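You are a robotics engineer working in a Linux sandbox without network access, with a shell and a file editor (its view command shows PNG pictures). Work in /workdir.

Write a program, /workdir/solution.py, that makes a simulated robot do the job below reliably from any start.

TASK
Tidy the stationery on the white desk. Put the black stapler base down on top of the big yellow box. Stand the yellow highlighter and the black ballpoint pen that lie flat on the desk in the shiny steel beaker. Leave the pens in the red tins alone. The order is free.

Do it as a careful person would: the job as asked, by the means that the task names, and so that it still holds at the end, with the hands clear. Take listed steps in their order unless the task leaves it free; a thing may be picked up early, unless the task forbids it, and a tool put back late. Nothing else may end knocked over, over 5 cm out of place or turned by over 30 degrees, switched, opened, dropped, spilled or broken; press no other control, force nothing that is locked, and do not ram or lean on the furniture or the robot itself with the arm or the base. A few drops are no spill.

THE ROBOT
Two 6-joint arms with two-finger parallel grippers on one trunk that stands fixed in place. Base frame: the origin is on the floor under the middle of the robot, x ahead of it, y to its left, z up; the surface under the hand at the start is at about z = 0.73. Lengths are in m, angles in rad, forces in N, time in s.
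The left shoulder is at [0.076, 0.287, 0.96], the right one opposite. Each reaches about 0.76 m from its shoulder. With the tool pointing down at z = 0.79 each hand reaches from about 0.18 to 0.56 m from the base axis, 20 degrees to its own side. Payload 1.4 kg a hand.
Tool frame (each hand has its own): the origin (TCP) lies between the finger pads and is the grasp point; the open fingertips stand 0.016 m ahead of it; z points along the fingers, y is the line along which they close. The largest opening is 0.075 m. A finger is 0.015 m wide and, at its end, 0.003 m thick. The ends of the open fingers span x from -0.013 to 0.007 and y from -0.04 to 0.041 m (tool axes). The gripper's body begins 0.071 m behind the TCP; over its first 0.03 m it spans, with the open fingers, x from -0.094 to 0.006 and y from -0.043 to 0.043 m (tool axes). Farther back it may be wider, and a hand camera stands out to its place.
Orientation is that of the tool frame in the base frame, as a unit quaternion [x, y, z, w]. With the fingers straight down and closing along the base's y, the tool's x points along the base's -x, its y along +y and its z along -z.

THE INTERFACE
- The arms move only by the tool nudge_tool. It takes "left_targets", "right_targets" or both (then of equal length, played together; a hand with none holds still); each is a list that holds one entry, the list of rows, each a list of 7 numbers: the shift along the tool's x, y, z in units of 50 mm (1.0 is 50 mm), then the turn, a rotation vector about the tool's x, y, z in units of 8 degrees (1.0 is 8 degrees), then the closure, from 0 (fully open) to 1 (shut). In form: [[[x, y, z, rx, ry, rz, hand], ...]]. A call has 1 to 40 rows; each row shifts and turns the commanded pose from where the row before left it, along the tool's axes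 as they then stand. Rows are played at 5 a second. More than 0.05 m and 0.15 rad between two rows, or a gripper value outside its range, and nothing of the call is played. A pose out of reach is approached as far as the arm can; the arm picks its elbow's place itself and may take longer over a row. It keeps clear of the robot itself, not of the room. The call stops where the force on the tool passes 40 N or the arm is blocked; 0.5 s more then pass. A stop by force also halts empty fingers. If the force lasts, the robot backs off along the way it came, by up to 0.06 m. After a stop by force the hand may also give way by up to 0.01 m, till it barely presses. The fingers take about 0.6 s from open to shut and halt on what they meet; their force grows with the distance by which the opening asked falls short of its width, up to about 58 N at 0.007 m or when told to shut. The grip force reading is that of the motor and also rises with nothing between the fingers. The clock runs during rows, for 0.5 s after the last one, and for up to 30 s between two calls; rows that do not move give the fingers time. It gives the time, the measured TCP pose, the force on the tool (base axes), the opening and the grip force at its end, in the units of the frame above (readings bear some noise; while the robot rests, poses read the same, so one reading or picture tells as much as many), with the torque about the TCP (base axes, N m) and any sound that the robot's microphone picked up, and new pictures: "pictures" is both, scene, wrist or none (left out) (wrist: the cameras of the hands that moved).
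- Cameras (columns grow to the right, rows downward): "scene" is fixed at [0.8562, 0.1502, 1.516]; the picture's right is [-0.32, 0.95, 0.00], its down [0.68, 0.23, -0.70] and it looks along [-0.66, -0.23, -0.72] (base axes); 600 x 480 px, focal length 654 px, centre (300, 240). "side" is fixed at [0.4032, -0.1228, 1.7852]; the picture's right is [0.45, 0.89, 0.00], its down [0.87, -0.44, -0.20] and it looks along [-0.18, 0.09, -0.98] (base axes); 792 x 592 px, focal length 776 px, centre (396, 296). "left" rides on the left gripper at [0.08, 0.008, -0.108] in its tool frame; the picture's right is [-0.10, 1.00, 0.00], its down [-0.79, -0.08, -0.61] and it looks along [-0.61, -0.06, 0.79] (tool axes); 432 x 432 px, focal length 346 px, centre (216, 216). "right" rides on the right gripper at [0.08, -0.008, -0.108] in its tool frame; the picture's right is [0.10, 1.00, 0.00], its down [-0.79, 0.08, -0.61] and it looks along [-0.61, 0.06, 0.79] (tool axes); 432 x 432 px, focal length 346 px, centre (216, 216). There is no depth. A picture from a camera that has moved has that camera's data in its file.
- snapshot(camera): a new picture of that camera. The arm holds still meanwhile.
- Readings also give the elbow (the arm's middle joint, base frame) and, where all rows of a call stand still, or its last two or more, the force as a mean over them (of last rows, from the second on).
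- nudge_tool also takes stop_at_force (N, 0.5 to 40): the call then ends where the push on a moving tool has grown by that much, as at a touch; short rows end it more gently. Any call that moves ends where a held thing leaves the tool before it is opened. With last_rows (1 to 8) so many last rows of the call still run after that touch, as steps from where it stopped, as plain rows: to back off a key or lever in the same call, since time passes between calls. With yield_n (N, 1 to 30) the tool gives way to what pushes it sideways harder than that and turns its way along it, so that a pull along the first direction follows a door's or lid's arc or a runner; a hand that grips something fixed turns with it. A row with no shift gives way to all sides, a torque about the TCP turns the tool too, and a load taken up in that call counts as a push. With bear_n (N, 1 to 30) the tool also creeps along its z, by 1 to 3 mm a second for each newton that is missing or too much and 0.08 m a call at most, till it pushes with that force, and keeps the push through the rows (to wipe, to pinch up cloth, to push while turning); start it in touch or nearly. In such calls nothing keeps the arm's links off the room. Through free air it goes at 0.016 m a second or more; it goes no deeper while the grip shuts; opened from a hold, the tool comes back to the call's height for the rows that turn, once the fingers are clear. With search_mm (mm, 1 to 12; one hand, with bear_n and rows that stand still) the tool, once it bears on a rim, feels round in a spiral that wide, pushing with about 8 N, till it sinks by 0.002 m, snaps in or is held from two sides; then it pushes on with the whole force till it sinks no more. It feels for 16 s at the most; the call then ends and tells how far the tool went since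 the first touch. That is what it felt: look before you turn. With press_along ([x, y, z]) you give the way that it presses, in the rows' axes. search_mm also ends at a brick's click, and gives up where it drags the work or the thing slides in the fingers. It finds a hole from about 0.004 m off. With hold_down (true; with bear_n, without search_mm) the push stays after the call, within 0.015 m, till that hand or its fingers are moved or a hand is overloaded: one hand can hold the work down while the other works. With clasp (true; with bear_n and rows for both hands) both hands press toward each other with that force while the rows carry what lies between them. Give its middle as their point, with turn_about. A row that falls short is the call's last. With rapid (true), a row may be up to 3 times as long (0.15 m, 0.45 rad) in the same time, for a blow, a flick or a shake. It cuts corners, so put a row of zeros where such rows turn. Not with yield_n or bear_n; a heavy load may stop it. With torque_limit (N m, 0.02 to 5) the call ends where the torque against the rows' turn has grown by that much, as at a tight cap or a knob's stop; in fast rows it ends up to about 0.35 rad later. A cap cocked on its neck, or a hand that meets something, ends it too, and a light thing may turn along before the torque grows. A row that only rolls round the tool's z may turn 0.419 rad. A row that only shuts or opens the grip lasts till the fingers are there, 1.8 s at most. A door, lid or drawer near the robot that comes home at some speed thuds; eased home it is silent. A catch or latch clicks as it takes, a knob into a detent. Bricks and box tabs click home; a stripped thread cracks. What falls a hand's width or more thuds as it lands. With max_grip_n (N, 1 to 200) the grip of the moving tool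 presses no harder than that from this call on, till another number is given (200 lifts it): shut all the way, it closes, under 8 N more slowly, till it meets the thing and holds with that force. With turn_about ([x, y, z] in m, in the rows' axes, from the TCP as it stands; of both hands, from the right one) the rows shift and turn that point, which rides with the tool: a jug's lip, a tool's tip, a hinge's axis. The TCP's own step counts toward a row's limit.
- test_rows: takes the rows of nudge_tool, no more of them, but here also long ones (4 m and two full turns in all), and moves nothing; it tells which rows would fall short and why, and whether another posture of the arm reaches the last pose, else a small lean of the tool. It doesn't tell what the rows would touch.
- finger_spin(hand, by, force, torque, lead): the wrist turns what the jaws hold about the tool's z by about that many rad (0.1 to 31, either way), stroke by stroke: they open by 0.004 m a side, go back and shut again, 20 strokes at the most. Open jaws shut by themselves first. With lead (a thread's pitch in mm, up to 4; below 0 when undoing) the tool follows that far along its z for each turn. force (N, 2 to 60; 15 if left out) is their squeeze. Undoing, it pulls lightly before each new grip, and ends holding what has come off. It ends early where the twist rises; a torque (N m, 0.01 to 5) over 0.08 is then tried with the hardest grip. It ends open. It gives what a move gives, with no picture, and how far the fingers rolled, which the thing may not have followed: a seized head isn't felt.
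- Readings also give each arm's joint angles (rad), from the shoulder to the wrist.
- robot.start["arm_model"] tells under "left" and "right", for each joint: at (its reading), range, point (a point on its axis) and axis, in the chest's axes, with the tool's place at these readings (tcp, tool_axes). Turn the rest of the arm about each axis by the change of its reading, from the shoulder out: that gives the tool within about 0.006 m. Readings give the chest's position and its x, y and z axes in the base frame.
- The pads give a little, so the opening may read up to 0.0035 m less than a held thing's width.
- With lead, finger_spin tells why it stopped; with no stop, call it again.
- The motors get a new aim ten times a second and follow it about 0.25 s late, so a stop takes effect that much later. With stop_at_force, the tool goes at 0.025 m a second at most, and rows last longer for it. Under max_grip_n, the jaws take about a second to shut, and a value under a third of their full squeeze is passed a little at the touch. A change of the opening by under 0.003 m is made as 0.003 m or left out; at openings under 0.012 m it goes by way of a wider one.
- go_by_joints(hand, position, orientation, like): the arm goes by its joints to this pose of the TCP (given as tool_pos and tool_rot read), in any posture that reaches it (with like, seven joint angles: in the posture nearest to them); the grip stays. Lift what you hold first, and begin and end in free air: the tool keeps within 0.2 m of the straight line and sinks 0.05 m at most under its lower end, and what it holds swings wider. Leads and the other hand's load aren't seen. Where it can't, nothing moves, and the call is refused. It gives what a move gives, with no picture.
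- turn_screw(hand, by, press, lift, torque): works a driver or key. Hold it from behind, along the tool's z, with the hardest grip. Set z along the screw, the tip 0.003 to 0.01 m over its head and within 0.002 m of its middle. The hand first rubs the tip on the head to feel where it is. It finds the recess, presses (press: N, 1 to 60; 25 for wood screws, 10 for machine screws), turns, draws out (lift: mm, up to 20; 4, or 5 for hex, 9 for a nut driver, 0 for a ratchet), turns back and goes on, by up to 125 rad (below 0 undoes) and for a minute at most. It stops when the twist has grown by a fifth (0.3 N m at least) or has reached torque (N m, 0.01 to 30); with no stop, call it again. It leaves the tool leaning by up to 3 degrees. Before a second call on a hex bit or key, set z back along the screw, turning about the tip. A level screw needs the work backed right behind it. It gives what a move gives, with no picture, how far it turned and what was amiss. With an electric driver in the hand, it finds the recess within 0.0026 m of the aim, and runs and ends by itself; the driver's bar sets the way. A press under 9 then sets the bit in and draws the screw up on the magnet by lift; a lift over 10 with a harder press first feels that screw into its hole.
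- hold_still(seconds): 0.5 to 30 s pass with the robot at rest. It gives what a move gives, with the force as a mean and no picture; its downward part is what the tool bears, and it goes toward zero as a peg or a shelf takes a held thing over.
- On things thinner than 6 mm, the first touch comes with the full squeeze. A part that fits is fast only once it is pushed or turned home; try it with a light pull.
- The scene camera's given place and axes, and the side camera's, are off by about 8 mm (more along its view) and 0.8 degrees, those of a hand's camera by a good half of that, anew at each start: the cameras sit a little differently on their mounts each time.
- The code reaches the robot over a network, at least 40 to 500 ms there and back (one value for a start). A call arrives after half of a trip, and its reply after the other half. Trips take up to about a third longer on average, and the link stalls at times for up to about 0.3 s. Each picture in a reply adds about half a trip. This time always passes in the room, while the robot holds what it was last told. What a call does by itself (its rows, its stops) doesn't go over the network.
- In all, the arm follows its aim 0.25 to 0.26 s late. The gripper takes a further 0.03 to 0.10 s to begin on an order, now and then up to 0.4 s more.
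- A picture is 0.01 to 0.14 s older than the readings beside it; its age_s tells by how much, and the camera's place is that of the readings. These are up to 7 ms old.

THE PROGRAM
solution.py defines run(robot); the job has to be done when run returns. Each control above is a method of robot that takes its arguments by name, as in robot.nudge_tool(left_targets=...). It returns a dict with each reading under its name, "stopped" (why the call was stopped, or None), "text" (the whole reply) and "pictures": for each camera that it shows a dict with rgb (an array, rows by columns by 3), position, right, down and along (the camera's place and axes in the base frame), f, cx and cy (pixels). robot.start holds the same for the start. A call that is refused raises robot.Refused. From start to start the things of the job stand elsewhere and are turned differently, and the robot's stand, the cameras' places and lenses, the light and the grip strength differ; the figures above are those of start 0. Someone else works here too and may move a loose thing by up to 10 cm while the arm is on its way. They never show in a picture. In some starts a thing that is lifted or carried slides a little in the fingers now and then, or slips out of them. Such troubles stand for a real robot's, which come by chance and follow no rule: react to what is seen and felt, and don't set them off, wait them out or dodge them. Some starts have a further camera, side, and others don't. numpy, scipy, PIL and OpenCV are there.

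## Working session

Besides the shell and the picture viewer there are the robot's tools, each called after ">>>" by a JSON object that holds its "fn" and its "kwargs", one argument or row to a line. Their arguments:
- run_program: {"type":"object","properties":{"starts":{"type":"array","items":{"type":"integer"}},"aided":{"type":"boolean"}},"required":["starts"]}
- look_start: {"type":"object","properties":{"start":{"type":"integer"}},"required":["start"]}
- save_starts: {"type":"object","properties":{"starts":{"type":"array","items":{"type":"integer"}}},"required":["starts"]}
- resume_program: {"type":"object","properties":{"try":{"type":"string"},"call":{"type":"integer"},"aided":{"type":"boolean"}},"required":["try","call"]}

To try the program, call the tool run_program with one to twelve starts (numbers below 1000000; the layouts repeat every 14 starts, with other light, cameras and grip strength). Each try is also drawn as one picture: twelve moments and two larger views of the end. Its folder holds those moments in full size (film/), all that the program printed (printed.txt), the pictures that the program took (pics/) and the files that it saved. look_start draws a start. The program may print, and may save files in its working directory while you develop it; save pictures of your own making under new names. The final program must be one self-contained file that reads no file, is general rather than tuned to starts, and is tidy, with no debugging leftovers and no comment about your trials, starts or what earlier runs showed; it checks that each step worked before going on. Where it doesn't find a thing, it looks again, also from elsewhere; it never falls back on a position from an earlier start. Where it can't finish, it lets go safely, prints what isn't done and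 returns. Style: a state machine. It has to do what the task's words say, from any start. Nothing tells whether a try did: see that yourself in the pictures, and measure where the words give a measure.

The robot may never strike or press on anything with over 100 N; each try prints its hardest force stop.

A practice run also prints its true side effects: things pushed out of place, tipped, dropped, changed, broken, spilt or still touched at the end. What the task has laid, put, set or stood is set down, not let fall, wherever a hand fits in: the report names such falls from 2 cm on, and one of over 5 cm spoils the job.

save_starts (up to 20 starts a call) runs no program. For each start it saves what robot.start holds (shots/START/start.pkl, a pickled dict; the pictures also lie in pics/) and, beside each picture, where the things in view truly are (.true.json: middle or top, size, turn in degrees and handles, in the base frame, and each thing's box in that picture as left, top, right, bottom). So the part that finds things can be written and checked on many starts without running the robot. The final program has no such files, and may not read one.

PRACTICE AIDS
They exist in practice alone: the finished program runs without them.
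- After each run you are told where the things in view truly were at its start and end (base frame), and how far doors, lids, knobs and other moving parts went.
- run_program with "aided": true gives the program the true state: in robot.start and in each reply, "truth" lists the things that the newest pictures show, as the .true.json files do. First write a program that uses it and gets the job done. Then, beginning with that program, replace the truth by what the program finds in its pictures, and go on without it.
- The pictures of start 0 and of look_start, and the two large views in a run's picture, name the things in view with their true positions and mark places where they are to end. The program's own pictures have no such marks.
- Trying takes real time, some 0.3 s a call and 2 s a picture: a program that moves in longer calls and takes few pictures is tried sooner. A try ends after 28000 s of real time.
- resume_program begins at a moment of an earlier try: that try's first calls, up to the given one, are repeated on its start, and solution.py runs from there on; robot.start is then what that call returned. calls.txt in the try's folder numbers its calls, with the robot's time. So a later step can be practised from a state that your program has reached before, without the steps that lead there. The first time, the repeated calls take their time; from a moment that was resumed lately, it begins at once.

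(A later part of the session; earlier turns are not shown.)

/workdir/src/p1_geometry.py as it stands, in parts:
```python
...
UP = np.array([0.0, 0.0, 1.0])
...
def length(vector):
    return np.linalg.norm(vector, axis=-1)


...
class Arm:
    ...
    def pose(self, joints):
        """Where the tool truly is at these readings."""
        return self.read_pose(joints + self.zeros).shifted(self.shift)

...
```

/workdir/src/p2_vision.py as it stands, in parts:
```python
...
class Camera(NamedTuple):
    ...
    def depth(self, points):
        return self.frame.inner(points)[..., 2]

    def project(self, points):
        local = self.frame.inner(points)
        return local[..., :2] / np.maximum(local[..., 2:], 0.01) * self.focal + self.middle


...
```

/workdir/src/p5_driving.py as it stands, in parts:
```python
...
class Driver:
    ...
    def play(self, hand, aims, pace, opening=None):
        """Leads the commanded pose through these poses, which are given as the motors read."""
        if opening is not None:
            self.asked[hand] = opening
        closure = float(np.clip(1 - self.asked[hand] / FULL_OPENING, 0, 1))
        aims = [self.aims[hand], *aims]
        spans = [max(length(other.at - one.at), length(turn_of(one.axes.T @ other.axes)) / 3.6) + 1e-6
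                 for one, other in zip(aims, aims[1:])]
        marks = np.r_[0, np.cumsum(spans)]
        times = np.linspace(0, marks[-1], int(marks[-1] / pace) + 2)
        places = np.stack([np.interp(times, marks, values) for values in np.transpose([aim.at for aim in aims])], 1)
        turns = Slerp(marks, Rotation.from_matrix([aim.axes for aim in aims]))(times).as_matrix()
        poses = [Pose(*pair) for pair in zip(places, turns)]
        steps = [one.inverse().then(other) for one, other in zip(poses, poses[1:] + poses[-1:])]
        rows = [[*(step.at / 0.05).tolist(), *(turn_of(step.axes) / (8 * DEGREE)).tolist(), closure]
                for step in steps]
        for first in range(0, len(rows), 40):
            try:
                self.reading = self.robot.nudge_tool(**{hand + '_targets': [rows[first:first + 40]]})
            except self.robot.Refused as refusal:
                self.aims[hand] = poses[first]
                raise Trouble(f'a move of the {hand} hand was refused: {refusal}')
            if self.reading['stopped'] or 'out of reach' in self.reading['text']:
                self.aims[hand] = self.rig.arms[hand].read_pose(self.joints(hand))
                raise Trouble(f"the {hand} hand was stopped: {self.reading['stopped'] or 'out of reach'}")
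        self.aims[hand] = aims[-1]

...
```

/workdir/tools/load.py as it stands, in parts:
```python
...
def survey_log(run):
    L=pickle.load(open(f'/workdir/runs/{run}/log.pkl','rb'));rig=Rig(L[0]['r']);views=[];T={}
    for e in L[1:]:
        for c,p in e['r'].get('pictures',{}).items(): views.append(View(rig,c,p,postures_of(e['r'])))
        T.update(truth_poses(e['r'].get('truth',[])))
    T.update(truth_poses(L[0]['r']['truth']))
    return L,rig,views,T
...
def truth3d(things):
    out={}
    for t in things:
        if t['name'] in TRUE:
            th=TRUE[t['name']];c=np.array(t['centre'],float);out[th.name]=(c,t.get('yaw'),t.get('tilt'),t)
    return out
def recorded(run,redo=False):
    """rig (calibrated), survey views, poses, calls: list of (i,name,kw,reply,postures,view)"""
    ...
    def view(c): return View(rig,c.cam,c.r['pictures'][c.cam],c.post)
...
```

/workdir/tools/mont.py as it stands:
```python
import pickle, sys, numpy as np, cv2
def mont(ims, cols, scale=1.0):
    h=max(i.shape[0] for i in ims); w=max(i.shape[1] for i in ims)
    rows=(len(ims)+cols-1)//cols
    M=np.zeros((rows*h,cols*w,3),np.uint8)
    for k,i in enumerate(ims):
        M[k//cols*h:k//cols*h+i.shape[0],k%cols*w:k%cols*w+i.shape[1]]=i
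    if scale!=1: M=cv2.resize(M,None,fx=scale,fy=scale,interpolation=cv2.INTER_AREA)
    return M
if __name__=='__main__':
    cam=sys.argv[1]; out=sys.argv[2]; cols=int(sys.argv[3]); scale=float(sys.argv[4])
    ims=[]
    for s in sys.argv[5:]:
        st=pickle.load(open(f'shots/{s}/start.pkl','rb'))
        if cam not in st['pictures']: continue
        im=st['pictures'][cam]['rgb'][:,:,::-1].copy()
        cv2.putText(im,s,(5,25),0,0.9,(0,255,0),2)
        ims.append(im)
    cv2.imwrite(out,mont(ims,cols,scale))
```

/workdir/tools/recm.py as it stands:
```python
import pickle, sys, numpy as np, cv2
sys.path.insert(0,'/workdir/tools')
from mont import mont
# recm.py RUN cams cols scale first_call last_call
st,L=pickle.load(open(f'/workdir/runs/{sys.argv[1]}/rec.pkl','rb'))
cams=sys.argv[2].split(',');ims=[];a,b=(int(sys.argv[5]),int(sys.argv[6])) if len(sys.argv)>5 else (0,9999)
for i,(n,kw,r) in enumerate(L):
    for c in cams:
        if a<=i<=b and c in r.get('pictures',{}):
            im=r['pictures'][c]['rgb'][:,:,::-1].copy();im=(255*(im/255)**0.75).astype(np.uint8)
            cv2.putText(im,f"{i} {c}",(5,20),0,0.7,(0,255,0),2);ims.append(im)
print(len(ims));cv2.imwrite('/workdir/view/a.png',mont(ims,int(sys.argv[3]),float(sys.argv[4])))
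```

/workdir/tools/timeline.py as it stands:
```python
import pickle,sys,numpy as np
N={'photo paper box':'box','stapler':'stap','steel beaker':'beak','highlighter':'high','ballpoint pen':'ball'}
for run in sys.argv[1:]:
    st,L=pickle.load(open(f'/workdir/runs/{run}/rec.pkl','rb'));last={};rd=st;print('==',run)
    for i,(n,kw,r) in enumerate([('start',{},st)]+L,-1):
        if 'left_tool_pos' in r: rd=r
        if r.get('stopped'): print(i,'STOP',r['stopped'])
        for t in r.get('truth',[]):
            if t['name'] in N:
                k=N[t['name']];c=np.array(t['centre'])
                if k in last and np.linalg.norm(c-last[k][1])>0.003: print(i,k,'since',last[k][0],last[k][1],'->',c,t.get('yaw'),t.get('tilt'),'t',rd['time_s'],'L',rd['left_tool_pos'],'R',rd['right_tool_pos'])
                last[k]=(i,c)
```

```bash
cd /workdir && for s in 0 1 2; do echo "=== $s"; sed -e 's/np.float64//g; s/array//g' runs/009_start$s/dev.txt | grep -v "stock yellow\|stock stapler"; done; python tools/timeline.py 009_start0 009_start1 009_start13 009_start10| cut -c1-120 | grep -v "stap since"
```

```text
=== 0
survey
inspect
  stock beaker (([ 0.433, -0.052,  0.785]), (2.0), (0.93))
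  stock highlighter (([ 0.357, -0.32 ,  0.738]), (2.0), (0.98))
  stock ballpoint pen (([0.435, 0.09 , 0.735]), (2.0), (0.96))
choose
  plan highlighter ('right', (2.0))
approach
descend
  movement highlighter [ 0.357 -0.317  0.738] 2.4 0.89
  movement highlighter [ 0.404 -0.351  0.738] 1.9 0.82
aim_anew
  movement highlighter [ 0.404 -0.351  0.738] 1.96 0.87
approach
descend
  movement highlighter [ 0.404 -0.35   0.738] 2.1 0.96
  movement highlighter [ 0.404 -0.35   0.738] 1.97 0.97
  movement highlighter [ 0.406 -0.349  0.738] 1.49 0.87
  at grasp [ 0.5 -1.3 -2.2]
take
  closed 0.0152
carry
  held [(([ 0.036, -0.   ,  0.012]), (0.76), (0.82)), (([ 0.036, -0.   ,  0.012]), (0.76), (0.84))] [0.035 0.    0.012]
  movement beaker [ 0.432 -0.052  0.785] 0.88 0.86
  release cost 2.2 0.112
lower
  at release [-0.8  0.3 -0.5]
  movement beaker [ 0.433 -0.051  0.785] 0.93 0.65
release
inspect
  stock beaker (([ 0.433, -0.052,  0.785]), (2.96), (0.81))
  stock highlighter None
  standing highlighter 0.98 [ 0.446 -0.052  0.792]
  stock ballpoint pen (([0.435, 0.089, 0.735]), (2.32), (0.97))
choose
  plan ballpoint pen ('left', (4.3))
approach
descend
  movement ballpoint pen [0.436 0.09  0.735] 1.67 0.93
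  movement ballpoint pen [0.437 0.09  0.735] 1.67 0.88
  movement ballpoint pen [0.438 0.092 0.735] 1.6 0.82
  at grasp [-0.2 -0.9 -2. ]
take
  closed 0.0074
carry
  held [(([-0.047,  0.   ,  0.025]), (0.54), (0.85)), (([-0.047,  0.   ,  0.025]), (0.54), (0.85))] [-0.047  0.     0.025]
  movement beaker [ 0.432 -0.052  0.785] 1.5 0.81
  release cost 3.9 0.104
lower
  at release [-1.6 -0.1 -1.9]
  movement beaker [ 0.432 -0.053  0.785] 1.31 0.87
release
inspect
  stock beaker (([ 0.433, -0.053,  0.785]), (2.78), (0.77))
  stock highlighter None
  standing highlighter 1.0 [ 0.434 -0.058  0.792]
  stock ballpoint pen (([ 0.482, -0.451,  0.735]), (1.54), (0.65))
  standing ballpoint pen 1.0 [ 0.422 -0.076  0.804]
choose
  plan stapler ('left', (0.2))
approach
descend
  movement stapler [0.269 0.057 0.758] 1.75 0.81
  movement stapler [0.269 0.056 0.758] 1.67 0.7
  movement stapler [0.269 0.056 0.758] 1.35 0.86
  at grasp [-0.5 -0.4 -1.5]
take
  closed 0.0339
carry
  held [(([-0.001,  0.   ,  0.006]), (1.08), (0.85)), (([-0.001,  0.   ,  0.006]), (1.08), (0.85))] [-0.003 -0.     0.002]
  movement yellow box [0.364 0.23  0.755] 1.19 0.97
  release cost 0.0 0.03
lower
  at release [ 1.9 -0.3 -0.3]
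  movement yellow box [0.364 0.23  0.755] 1.18 0.96
release
inspect
  stock beaker (([ 0.432, -0.052,  0.785]), (2.07), (0.8))
  stock highlighter None
  standing highlighter 1.0 [ 0.44  -0.052  0.792]
  stock ballpoint pen (([ 0.527, -0.086,  0.735]), (2.0), (0.6))
  standing ballpoint pen 1.0 [ 0.421 -0.075  0.804]
choose
finish
=== 1
survey
inspect
  stock beaker (([ 0.485, -0.092,  0.785]), (1.89), (0.88))
  stock highlighter (([ 0.393, -0.266,  0.738]), (2.0), (0.98))
  stock ballpoint pen (([0.572, 0.305, 0.735]), (2.0), (0.98))
choose
  plan highlighter ('right', (1.8))
approach
descend
  movement highlighter [ 0.392 -0.265  0.738] 1.64 0.91
  movement highlighter [ 0.392 -0.265  0.738] 1.46 0.92
  movement highlighter [ 0.473 -0.23   0.738] 1.69 0.84
aim_anew
  movement highlighter [ 0.474 -0.232  0.738] 1.9 0.93
approach
descend
  movement highlighter [ 0.475 -0.232  0.738] 1.5 0.97
  movement highlighter [ 0.476 -0.232  0.738] 1.36 0.93
  movement highlighter [ 0.476 -0.232  0.738] 1.35 0.83
  at grasp [-0.7  0.6 -2.4]
take
  closed 0.0155
carry
  held [(([ 0.034, -0.   ,  0.011]), (0.76), (0.84)), (([ 0.032, -0.   ,  0.011]), (0.75), (0.87))] [ 0.034 -0.     0.013]
  movement beaker [ 0.486 -0.092  0.785] 1.1 0.88
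  release cost 2.7 0.112
lower
  at release [0.7 1.1 0.3]
  movement beaker [ 0.486 -0.091  0.785] 0.79 0.73
release
inspect
  stock beaker (([ 0.486, -0.091,  0.785]), (2.89), (0.7))
  stock highlighter None
  standing highlighter 1.0 [ 0.488 -0.073  0.792]
  stock ballpoint pen (([0.572, 0.306, 0.735]), (3.0), (0.98))
choose
  plan ballpoint pen ('left', (8.6))
approach
descend
  movement ballpoint pen [0.573 0.306 0.735] 2.43 0.92
  movement ballpoint pen [0.573 0.305 0.735] 2.4 0.92
  movement ballpoint pen [0.572 0.305 0.735] 2.01 0.86
  at grasp [-1.2 -0.2 -2. ]
take
  closed 0.0074
carry
  held [(([-0.039,  0.   ,  0.035]), (0.78), (0.96)), (([-0.04 , -0.   ,  0.036]), (0.78), (0.97))] [-0.039  0.     0.032]
  movement beaker [ 0.485 -0.092  0.785] 1.08 0.91
  release cost 3.3 0.104
lower
  at release [-0.3  0.6  0.3]
  movement beaker [ 0.484 -0.092  0.785] 1.36 0.71
release
inspect
  stock beaker (([ 0.487, -0.093,  0.785]), (2.4), (0.64))
  stock highlighter None
  standing highlighter 1.0 [ 0.485 -0.08   0.792]
  stock ballpoint pen (([ 0.574, -0.087,  0.735]), (2.72), (0.66))
  standing ballpoint pen 0.71 [ 0.475 -0.082  0.803]
choose
  plan stapler ('left', (0.2))
approach
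descend
  movement stapler [0.329 0.044 0.758] 1.68 0.79
  movement stapler [0.322 0.051 0.758] 1.32 0.89
aim_anew
  movement stapler [0.324 0.05  0.758] 1.43 0.87
approach
descend
  movement stapler [0.329 0.044 0.758] 1.67 0.81
  movement stapler [0.329 0.043 0.758] 1.4 0.91
  movement stapler [0.328 0.045 0.758] 1.21 0.62
  at grasp [0.7 0.4 0.9]
take
  closed 0.034
carry
Trouble: the left hand was stopped: stopped in row 6 (left hand): the held thing left the tool; the commanded pose is now the measured one.
recover
inspect
  stock beaker (([ 0.485, -0.092,  0.785]), (1.6), (0.89))
  stock highlighter None
  standing highlighter 1.0 [ 0.485 -0.081  0.792]
  stock ballpoint pen (([ 0.685, -0.085,  0.735]), (1.33), (0.71))
choose
  plan ballpoint pen None
  plan stapler ('left', (0.2))
approach
descend
  movement stapler [0.324 0.064 0.758] 1.65 0.82
  movement stapler [0.325 0.065 0.758] 1.28 0.89
  movement stapler [0.323 0.066 0.758] 1.17 0.82
  at grasp [-0.1  1.4 -2.1]
take
  closed 0.0337
carry
  held [(([-0.001,  0.   , -0.001]), (1.22), (0.5)), (([-0.006,  0.   ,  0.001]), (1.36), (0.51))] [-0.002 -0.     0.002]
  movement yellow box [0.376 0.226 0.755] 1.65 0.97
  release cost 0.0 0.03
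lower
  at release [-0.8 -0.5 -1.3]
  movement yellow box [0.377 0.226 0.755] 1.53 0.95
release
inspect
  stock beaker (([ 0.484, -0.092,  0.785]), (2.15), (0.72))
  stock highlighter None
  standing highlighter 1.0 [ 0.485 -0.081  0.792]
  stock ballpoint pen (([ 0.685, -0.084,  0.735]), (1.64), (0.66))
  standing ballpoint pen 0.74 [ 0.498 -0.106  0.8  ]
choose
finish
=== 2
survey
inspect
  stock beaker (([ 0.504, -0.116,  0.785]), (2.0), (0.73))
  stock highlighter (([ 0.38 , -0.227,  0.738]), (2.0), (0.98))
  stock ballpoint pen (([0.579, 0.141, 0.735]), (2.0), (0.98))
choose
  plan highlighter ('right', (1.8))
approach
descend
  movement highlighter [ 0.378 -0.226  0.738] 1.61 0.94
  movement highlighter [ 0.377 -0.225  0.738] 1.72 0.93
  movement highlighter [ 0.378 -0.225  0.738] 1.64 0.91
  at grasp [-0.5  0.9 -1.7]
take
  closed 0.0152
carry
  held [(([0.019, 0.   , 0.023]), (0.85), (0.51)), (([0.01 , 0.   , 0.031]), (1.32), (0.49))] [ 0.033 -0.     0.02 ]
  movement beaker [ 0.504 -0.115  0.785] 1.29 0.71
  release cost 1.6 0.112
lower
  at release [-0.6  0.1 -1.6]
  movement beaker [ 0.506 -0.115  0.785] 1.57 0.62
release
inspect
  stock beaker (([ 0.505, -0.116,  0.785]), (2.83), (0.79))
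  stock highlighter None
  standing highlighter 1.0 [ 0.515 -0.112  0.791]
  stock ballpoint pen (([0.58 , 0.141, 0.735]), (3.0), (0.8))
choose
  plan ballpoint pen ('left', (5.2))
approach
descend
  movement ballpoint pen [0.58  0.141 0.735] 1.58 0.92
  movement ballpoint pen [0.579 0.138 0.735] 1.54 0.82
  movement ballpoint pen [0.579 0.141 0.735] 1.25 0.89
  at grasp [-0.4 -0.5 -0.4]
take
  closed 0.0074
carry
  held [(([0.042, 0.   , 0.01 ]), (0.81), (0.93)), (([0.042, 0.   , 0.01 ]), (0.81), (0.94))] [ 0.038 -0.     0.009]
  movement beaker [ 0.504 -0.115  0.785] 0.97 0.83
  release cost 2.2 0.112
lower
  at release [-2.1  1.5 -4.6]
  movement beaker [ 0.493 -0.112  0.785] 0.79 0.53
release
inspect
  stock beaker (([ 0.491, -0.109,  0.785]), (2.68), (0.74))
  stock highlighter None
  standing highlighter 1.0 [ 0.502 -0.127  0.791]
  stock ballpoint pen (([0.277, 0.434, 0.735]), (2.0), (0.44))
  standing ballpoint pen 1.0 [ 0.49  -0.128  0.802]
choose
  plan stapler ('left', (0.9))
approach
descend
  movement stapler [0.52  0.042 0.758] 1.25 0.89
  movement stapler [0.52  0.043 0.758] 1.08 0.87
  movement stapler [0.519 0.043 0.758] 0.9 0.73
  at grasp [ 0.4 -0.8  0.7]
take
  closed 0.0343
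carry
  held [(([ 0.003, -0.   ,  0.002]), (0.94), (0.67)), (([0.005, 0.   , 0.002]), (0.93), (0.75))] [ 0.005 -0.     0.003]
  movement yellow box [0.458 0.272 0.755] 1.38 1.02
  release cost 0.0 0.03
lower
  at release [1.2 0.1 2.4]
  movement yellow box [0.458 0.271 0.755] 1.61 0.94
release
inspect
  stock beaker (([ 0.49 , -0.108,  0.785]), (2.31), (0.64))
  stock highlighter None
  standing highlighter 1.0 [ 0.503 -0.129  0.792]
  stock ballpoint pen (([0.206, 0.499, 0.735]), (1.46), (0.57))
  standing ballpoint pen 1.0 [ 0.489 -0.12   0.798]
choose
finish
== 009_start0
40 high since 39 [ 0.36  -0.322  0.739] -> [ 0.403 -0.35   0.739] -72.0 0 t 66.9 L [0.2064, 0.4899, 0.989] R [0.3665, -0
41 high since 40 [ 0.403 -0.35   0.739] -> [ 0.407 -0.353  0.739] -72.0 0 t 66.9 L [0.2064, 0.4899, 0.989] R [0.3665, -0
61 high since 60 [ 0.407 -0.353  0.739] -> [ 0.403 -0.354  0.74 ] -70.0 5 t 85.3 L [0.2066, 0.4902, 0.9892] R [0.4143, -
63 high since 62 [ 0.403 -0.354  0.74 ] -> [ 0.397 -0.351  0.768] -70.0 6 t 88.1 L [0.2066, 0.4902, 0.9893] R [0.4083, -
64 high since 63 [ 0.397 -0.351  0.768] -> [ 0.441 -0.074  0.939] 52.0 77 t 97.2 L [0.2067, 0.4904, 0.9893] R [0.4462, -
65 high since 64 [ 0.441 -0.074  0.939] -> [ 0.433 -0.049  0.928] 104.0 81 t 99.0 L [0.2068, 0.4904, 0.9893] R [0.431, -
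69 high since 68 [ 0.433 -0.049  0.928] -> [ 0.43  -0.045  0.917] 108.0 83 t 101.8 L [0.2068, 0.4904, 0.9894] R [0.4282,
70 high since 69 [ 0.43  -0.045  0.917] -> [ 0.431 -0.045  0.883] 107.0 83 t 103.7 L [0.2068, 0.4904, 0.9894] R [0.4295,
71 high since 70 [ 0.431 -0.045  0.883] -> [ 0.428 -0.046  0.827] 105.0 83 t 106.1 L [0.2068, 0.4904, 0.9894] R [0.4271,
72 high since 71 [ 0.428 -0.046  0.827] -> [ 0.43  -0.046  0.812] 104.0 83 t 107.3 L [0.2068, 0.4904, 0.9894] R [0.4287,
76 high since 75 [ 0.43  -0.046  0.812] -> [ 0.439 -0.055  0.792] -176.0 90 t 109.1 L [0.2068, 0.4904, 0.9894] R [0.4292
78 high since 77 [ 0.439 -0.055  0.792] -> [ 0.443 -0.054  0.792] 5.0 90 t 112.9 L [0.2069, 0.4905, 0.9894] R [0.4262, -
99 ball since 98 [0.433 0.087 0.735] -> [0.427 0.089 0.761] 70.0 9 t 140.1 L [0.4475, 0.1442, 0.7758] R [0.2079, -0.5054
100 ball since 99 [0.427 0.089 0.761] -> [ 0.435 -0.027  0.929] -173.0 69 t 149.2 L [0.4096, -0.0207, 0.9791] R [0.2077,
101 ball since 100 [ 0.435 -0.027  0.929] -> [ 0.42  -0.047  0.937] -113.0 81 t 152.3 L [0.4246, -0.0436, 0.9924] R [0.2
105 ball since 104 [ 0.42  -0.047  0.937] -> [ 0.419 -0.051  0.925] -107.0 83 t 155.0 L [0.4251, -0.046, 0.9808] R [0.20
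106 ball since 105 [ 0.419 -0.051  0.925] -> [ 0.419 -0.051  0.891] -104.0 83 t 156.8 L [0.4258, -0.0466, 0.9461] R [0.2
107 ball since 106 [ 0.419 -0.051  0.891] -> [ 0.418 -0.051  0.847] -108.0 83 t 158.8 L [0.4241, -0.0458, 0.9018] R [0.2
108 ball since 107 [ 0.418 -0.051  0.847] -> [ 0.416 -0.05   0.827] -101.0 83 t 160.2 L [0.4231, -0.0453, 0.882] R [0.20
112 ball since 111 [ 0.416 -0.05   0.827] -> [ 0.423 -0.069  0.802] -78.0 73 t 162.7 L [0.4234, -0.0449, 0.8821] R [0.20
== 009_start1
44 high since 43 [ 0.396 -0.266  0.739] -> [ 0.478 -0.234  0.739] -36.0 0 t 67.7 L [0.2098, 0.4869, 0.9888] R [0.4284, -
68 high since 67 [ 0.478 -0.234  0.74 ] -> [ 0.472 -0.234  0.766] -35.0 7 t 87.7 L [0.2101, 0.4871, 0.989] R [0.5008, -0
69 high since 68 [ 0.472 -0.234  0.766] -> [ 0.491 -0.093  0.924] 91.0 74 t 96.2 L [0.2101, 0.4872, 0.989] R [0.4904, -0
73 high since 72 [ 0.491 -0.093  0.924] -> [ 0.485 -0.083  0.911] 95.0 78 t 99.2 L [0.2102, 0.4872, 0.989] R [0.486, -0.
74 high since 73 [ 0.485 -0.083  0.911] -> [ 0.488 -0.084  0.886] 96.0 79 t 100.8 L [0.2101, 0.4875, 0.9891] R [0.4882, 
75 high since 74 [ 0.488 -0.084  0.886] -> [ 0.488 -0.086  0.825] 93.0 78 t 103.2 L [0.2101, 0.4875, 0.9891] R [0.4887, 
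76 high since 75 [ 0.488 -0.086  0.825] -> [ 0.489 -0.086  0.809] 93.0 79 t 104.4 L [0.2101, 0.4875, 0.9891] R [0.4887, 
80 high since 79 [ 0.489 -0.086  0.809] -> [ 0.489 -0.08   0.792] 91.0 74 t 106.4 L [0.2101, 0.4875, 0.9891] R [0.4882, 
103 ball since 102 [0.575 0.304 0.735] -> [0.566 0.304 0.757] 3.0 2 t 134.8 L [0.5154, 0.3002, 0.7647] R [0.2138, -0.490
104 ball since 103 [0.566 0.304 0.757] -> [ 0.472 -0.093  0.93 ] 69.0 81 t 143.2 L [0.4814, -0.0876, 0.9851] R [0.2136, 
108 ball since 107 [ 0.472 -0.093  0.93 ] -> [ 0.466 -0.091  0.914] 96.0 88 t 146.4 L [0.4801, -0.0767, 0.9676] R [0.213
109 ball since 108 [ 0.466 -0.091  0.914] -> [ 0.47  -0.091  0.899] 28.0 89 t 147.8 L [0.483, -0.0755, 0.9518] R [0.2135
110 ball since 109 [ 0.47  -0.091  0.899] -> [ 0.471 -0.09   0.846] 57.0 89 t 150.2 L [0.4837, -0.0757, 0.898] R [0.2134
111 ball since 110 [ 0.471 -0.09   0.846] -> [ 0.469 -0.089  0.828] 46.0 89 t 151.6 L [0.4823, -0.0749, 0.8803] R [0.213
115 ball since 114 [ 0.469 -0.089  0.828] -> [ 0.472 -0.088  0.804] 172.0 90 t 153.5 L [0.4814, -0.0752, 0.8809] R [0.21
117 ball since 116 [ 0.471 -0.086  0.804] -> [ 0.47  -0.089  0.804] 71.0 89 t 157.4 L [0.4825, -0.0746, 0.9698] R [0.213
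151 STOP stopped in row 6 (left hand): the held thing left the tool; the commanded pose is now the measured one
== 009_start13
51 high since 50 [ 0.39  -0.184  0.74 ] -> [ 0.385 -0.183  0.774] -115.0 9 t 77.1 L [0.2089, 0.489, 0.9905] R [0.3696, -
52 high since 51 [ 0.385 -0.183  0.774] -> [ 0.453 -0.066  0.929] -37.0 82 t 86.4 L [0.2091, 0.4891, 0.9905] R [0.445, -
57 high since 56 [ 0.453 -0.066  0.929] -> [ 0.451 -0.069  0.914] -27.0 83 t 90.2 L [0.2091, 0.4891, 0.9906] R [0.4429, 
58 high since 57 [ 0.451 -0.069  0.914] -> [ 0.451 -0.069  0.882] -27.0 83 t 91.8 L [0.2091, 0.4891, 0.9906] R [0.4427, 
59 high since 58 [ 0.451 -0.069  0.882] -> [ 0.453 -0.066  0.825] -32.0 83 t 94.3 L [0.2092, 0.4892, 0.9906] R [0.4451, 
60 high since 59 [ 0.453 -0.066  0.825] -> [ 0.451 -0.068  0.809] -32.0 83 t 95.5 L [0.2092, 0.4892, 0.9906] R [0.4432, 
64 high since 63 [ 0.451 -0.068  0.809] -> [ 0.435 -0.061  0.792] 153.0 100 t 97.8 L [0.2092, 0.4892, 0.9906] R [0.4422,
87 ball since 86 [0.621 0.186 0.736] -> [0.61  0.188 0.753] 176.0 8 t 130.0 L [0.5537, 0.1926, 0.7714] R [0.2108, -0.498
88 ball since 87 [0.61  0.188 0.753] -> [ 0.462 -0.056  0.94 ] -153.0 89 t 137.5 L [0.4619, -0.0413, 1.0068] R [0.2107, 
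92 ball since 91 [ 0.462 -0.056  0.94 ] -> [ 0.456 -0.058  0.922] -115.0 89 t 140.4 L [0.457, -0.0434, 0.9884] R [0.2107
93 ball since 92 [ 0.456 -0.058  0.922] -> [ 0.456 -0.058  0.892] -99.0 89 t 142.1 L [0.4569, -0.043, 0.9593] R [0.2106,
94 ball since 93 [ 0.456 -0.058  0.892] -> [ 0.457 -0.059  0.826] -71.0 89 t 144.7 L [0.4589, -0.0442, 0.8928] R [0.2106
95 ball since 94 [ 0.457 -0.059  0.826] -> [ 0.457 -0.059  0.814] -99.0 90 t 146.0 L [0.4584, -0.0432, 0.8809] R [0.2106
99 high since 98 [ 0.434 -0.06   0.792] -> [ 0.444 -0.066  0.792] -29.0 87 t 148.2 L [0.457, -0.0425, 0.8772] R [0.2106,
99 ball since 98 [ 0.457 -0.059  0.814] -> [ 0.459 -0.058  0.804] 174.0 90 t 148.2 L [0.457, -0.0425, 0.8772] R [0.2106,
100 high since 99 [ 0.444 -0.066  0.792] -> [ 0.44  -0.064  0.792] 151.0 91 t 149.4 L [0.457, -0.0425, 0.8772] R [0.2105
== 009_start10
51 high since 50 [ 0.469 -0.218  0.739] -> [ 0.463 -0.219  0.762] 21.0 2 t 73.8 L [0.2076, 0.49, 0.9897] R [0.4966, -0.2
52 high since 51 [ 0.463 -0.219  0.762] -> [ 0.377 -0.102  0.929] 83.0 82 t 80.4 L [0.2077, 0.4901, 0.9897] R [0.3771, -
56 high since 55 [ 0.377 -0.102  0.929] -> [ 0.371 -0.107  0.91 ] 93.0 76 t 84.7 L [0.2077, 0.4901, 0.9897] R [0.3718, -
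57 high since 56 [ 0.371 -0.107  0.91 ] -> [ 0.376 -0.105  0.884] 95.0 77 t 86.3 L [0.2078, 0.4902, 0.9898] R [0.3768, -
58 high since 57 [ 0.376 -0.105  0.884] -> [ 0.376 -0.105  0.833] 94.0 77 t 88.5 L [0.2078, 0.4902, 0.9898] R [0.376, -0
59 high since 58 [ 0.376 -0.105  0.833] -> [ 0.374 -0.105  0.819] 92.0 77 t 89.7 L [0.2078, 0.4902, 0.9898] R [0.3742, -
63 high since 62 [ 0.374 -0.105  0.819] -> [ 0.37  -0.098  0.792] 102.0 73 t 91.7 L [0.2078, 0.4902, 0.9898] R [0.3744, 
86 ball since 85 [0.572 0.257 0.735] -> [0.564 0.26  0.753] -119.0 2 t 123.5 L [0.537, 0.2212, 0.7635] R [0.2056, -0.495
87 ball since 86 [0.564 0.26  0.753] -> [ 0.385 -0.109  0.956] -2.0 73 t 132.7 L [0.3959, -0.1084, 1.0033] R [0.2054, -0
88 ball since 87 [ 0.385 -0.109  0.956] -> [ 0.38  -0.118  0.924] 9.0 74 t 134.1 L [0.3891, -0.115, 0.9714] R [0.2054, -
92 ball since 91 [ 0.38  -0.118  0.924] -> [ 0.382 -0.12   0.923] 13.0 75 t 136.7 L [0.3913, -0.1148, 0.9711] R [0.2054,
93 ball since 92 [ 0.382 -0.12   0.923] -> [ 0.383 -0.12   0.897] 15.0 75 t 138.4 L [0.3924, -0.1148, 0.9439] R [0.2054,
94 ball since 93 [ 0.383 -0.12   0.897] -> [ 0.383 -0.12   0.839] 15.0 75 t 141.0 L [0.3927, -0.1145, 0.8857] R [0.2054,
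95 high since 94 [ 0.37  -0.098  0.792] -> [ 0.37  -0.095  0.792] 97.0 77 t 142.6 L [0.3915, -0.1139, 0.859] R [0.2054, 
95 ball since 94 [ 0.383 -0.12   0.839] -> [ 0.382 -0.118  0.812] 11.0 75 t 142.6 L [0.3915, -0.1139, 0.859] R [0.2054, 
99 ball since 98 [ 0.382 -0.118  0.812] -> [ 0.388 -0.111  0.801] 26.0 68 t 144.7 L [0.3916, -0.1138, 0.8589] R [0.2054,
```

```bash
cd /workdir && python - <<'E'
import pickle
st,L=pickle.load(open('runs/009_start2/rec.pkl','rb'))
print([(i,kw.get('camera')) for i,(n,kw,r) in enumerate(L) if n=='snapshot' and i>55 and i<112])
E
python tools/recm.py 009_start2 left,right 3 1.0 60 106
```

```text
[(60, 'right'), (61, 'scene'), (62, 'side'), (67, 'right'), (69, 'scene'), (70, 'side'), (72, 'left'), (73, 'scene'), (74, 'side'), (76, 'left'), (77, 'scene'), (78, 'side'), (81, 'left'), (82, 'scene'), (83, 'side'), (89, 'left'), (90, 'scene'), (91, 'side'), (96, 'left'), (97, 'scene'), (98, 'side'), (103, 'left'), (105, 'scene'), (106, 'side'), (108, 'left'), (109, 'scene'), (110, 'side')]
8
```

View /workdir/view/a.png

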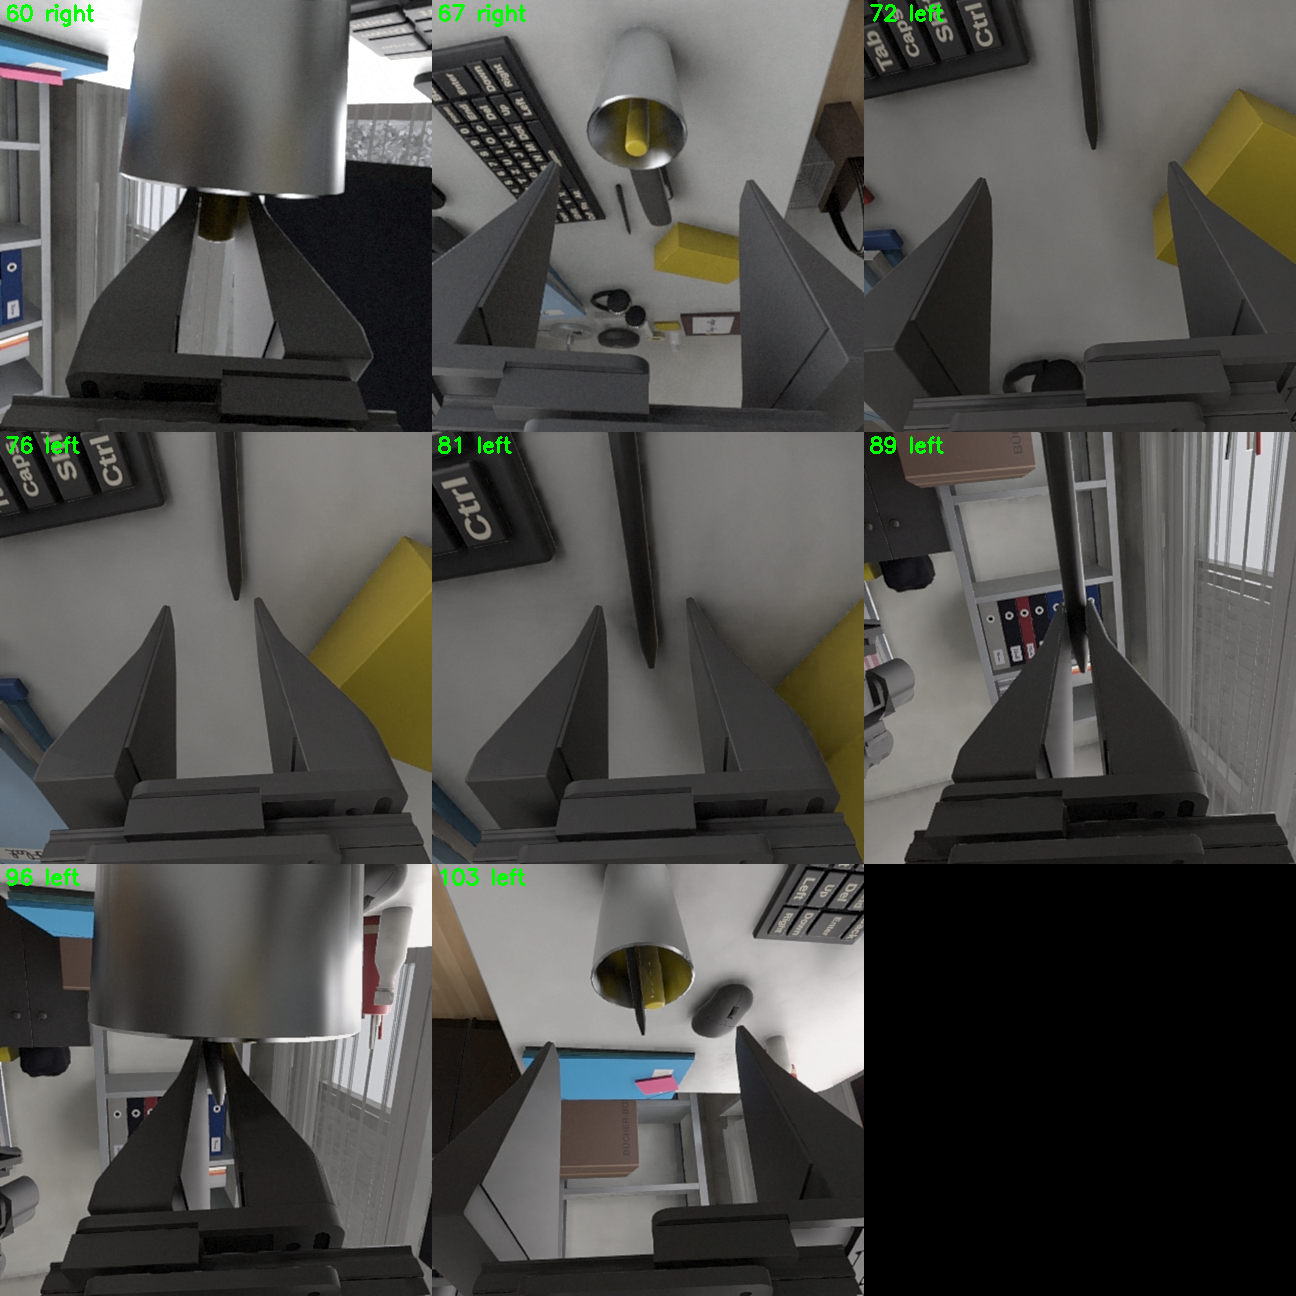

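```bash
cd /workdir && cat > tools/t_crop.py <<'E'
import sys;sys.path.insert(0,'/workdir/tools')
exec(open('/workdir/tools/load.py').read())
from mont import mont
# t_crop.py RUN thing-or-xyz half cols calls...
run=sys.argv[1];st,rig,P,C,view,k=recorded(run)
pt=P[sys.argv[2]].at+UP*0.05 if sys.argv[2] in P else np.array(eval(sys.argv[2]));half=float(sys.argv[3]);ims=[]
for i in map(int,sys.argv[5:]):
    c=C[i];v=view(c);rgb=c.r['pictures'][c.cam]['rgb'][:,:,::-1]
    u=v.camera.project(pt);s=half*v.camera.focal/v.camera.depth(pt)
    M=np.array([[s/160,0,u[0]-s],[0,s/160,u[1]-s]])
    im=cv2.warpAffine(np.ascontiguousarray(rgb),M,(320,320),flags=cv2.INTER_CUBIC|cv2.WARP_INVERSE_MAP)
    im=(255*(im/255)**0.7).astype(np.uint8);cv2.putText(im,f'{i} {c.cam}',(5,20),0,0.6,(0,255,0),2);ims.append(im)
cv2.imwrite('/workdir/view/a.png',mont(ims,int(sys.argv[4]),1.0))
E
python tools/t_crop.py 009_start2 beaker 0.1 4 69 70 90 91 97 98 105 106
```

```text
(no output)
```

View /workdir/view/a.png

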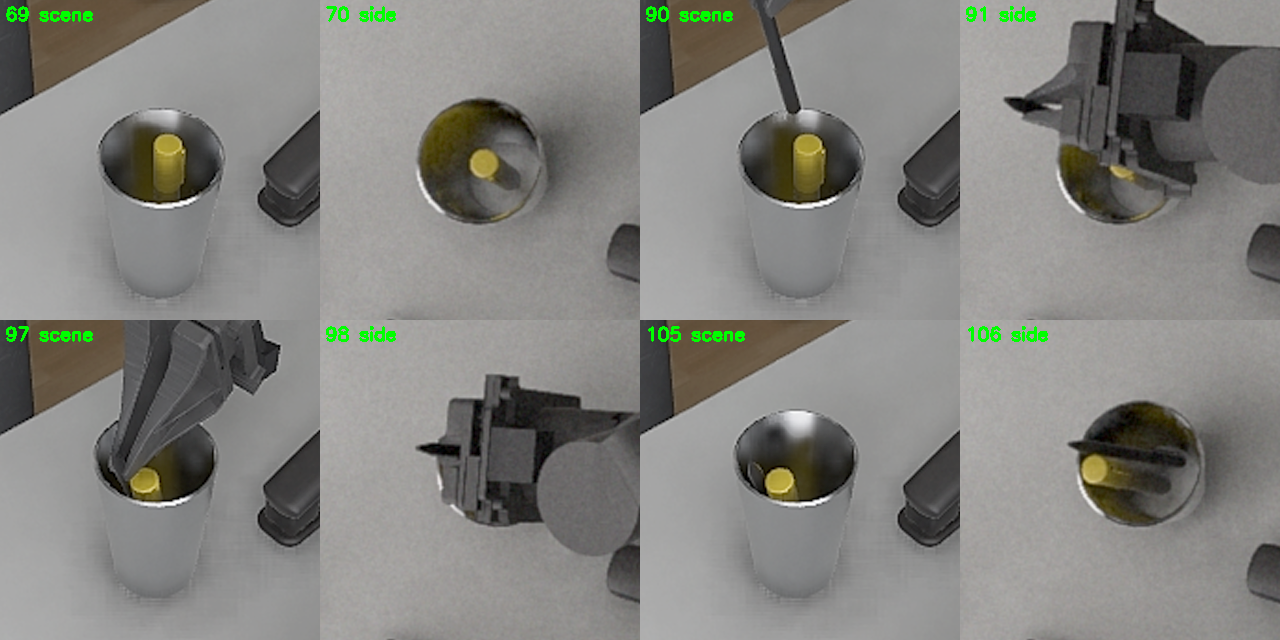

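```bash
cd /workdir && cat > tools/vant.py <<'E'
import sys;sys.path.insert(0,'/workdir/tools')
exec(open('/workdir/tools/load.py').read())
from mont import mont
def truth_at(st,C,i):
    T={}
    for r in [st]+[c.r for c in C[:i+1]]: T.update(truth3d(r.get('truth',[])))
    return T
def inspections(run):
    """groups of views (vantage + fixed) taken with open hands after a release"""
    st,rig,P,C,view,k=recorded(run);out=[]
    for c in C[k+1:]:
        if c.cam in rig.arms and c.post[c.cam][1]>0.07 and C[c.i+1].name=='nudge_tool':
            g=[c]
            for d in C[c.i+1:]:
                if d.cam in rig.fixed: g.append(d)
                elif len(g)>1 or d.cam: break
            if len(g)>1: out.append(g)
    return st,rig,P,C,view,out
def crop(c,v,pt,half,size=240,items=()):
    rgb=c.r['pictures'][c.cam]['rgb'][:,:,::-1];u=v.camera.project(pt);s=half*v.camera.focal/v.camera.depth(pt)
    M=np.array([[2*s/size,0,u[0]-s],[0,2*s/size,u[1]-s]])
    im=cv2.warpAffine(np.ascontiguousarray(rgb),M,(size,size),flags=cv2.INTER_CUBIC|cv2.WARP_INVERSE_MAP)
    im=(255*(im/255)**0.7).astype(np.uint8)
    for Q,col in items:
        q=(v.camera.project(Q)-u+s)*size/2/s
        cv2.polylines(im,[cv2.convexHull((q*8).astype(np.int32))],True,col,1,cv2.LINE_AA,3)
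    return im
if __name__=='__main__':
    ims=[]
    for run in sys.argv[1:]:
        st,rig,P,C,view,G=inspections(run)
        for g in G:
            if length(view(g[0]).camera.frame.at[:2]-P['beaker'].at[:2])>0.2 or len(ims)%6==0 and False: continue
            for c in (g+g)[:3]:
                im=crop(c,view(c),P['beaker'].at+UP*0.06,0.07,215);cv2.putText(im,f'{run[4:]} {c.i}',(3,14),0,0.5,(0,255,0),1);ims.append(im)
    cv2.imwrite('/workdir/view/a.png',mont(ims,6,1.0))
E
python tools/vant.py 009_start0 009_start1 009_start2 009_start10 009_start11 009_start13
```

```text
(no output)
```

View /workdir/view/a.png

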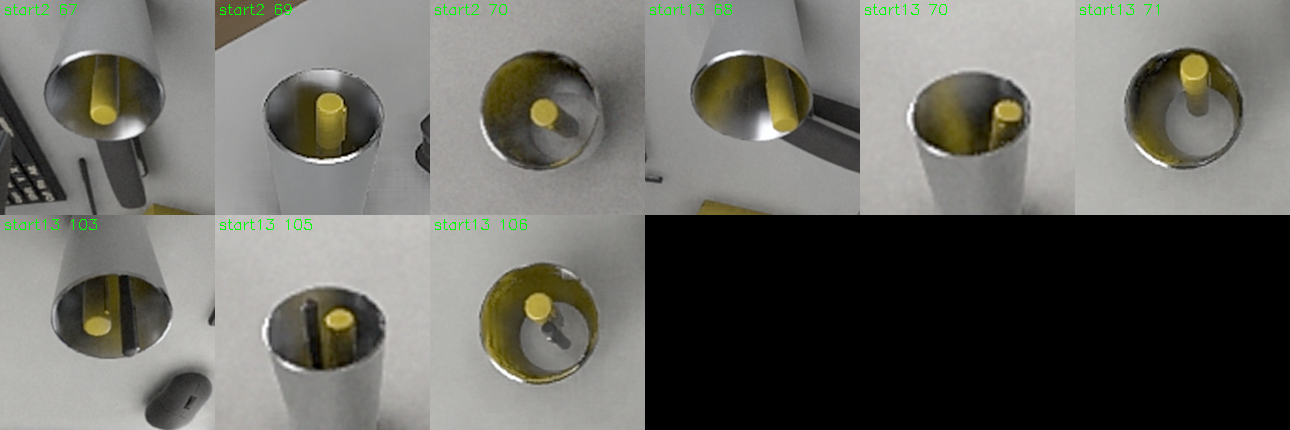

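```bash
cd /workdir && python - <<'E'
s=open('tools/vant.py').read()
s=s.replace("if length(view(g[0]).camera.frame.at[:2]-P['beaker'].at[:2])>0.2 or len(ims)%6==0 and False: continue","if length(rig.arms[g[0].cam].pose(g[0].post[g[0].cam][0]).at[:2]-P['beaker'].at[:2])>0.13: continue")
open('tools/vant.py','w').write(s)
E
python tools/vant.py 009_start0 009_start1 009_start2 009_start10 009_start11 009_start13
```

```text
(no output)
```

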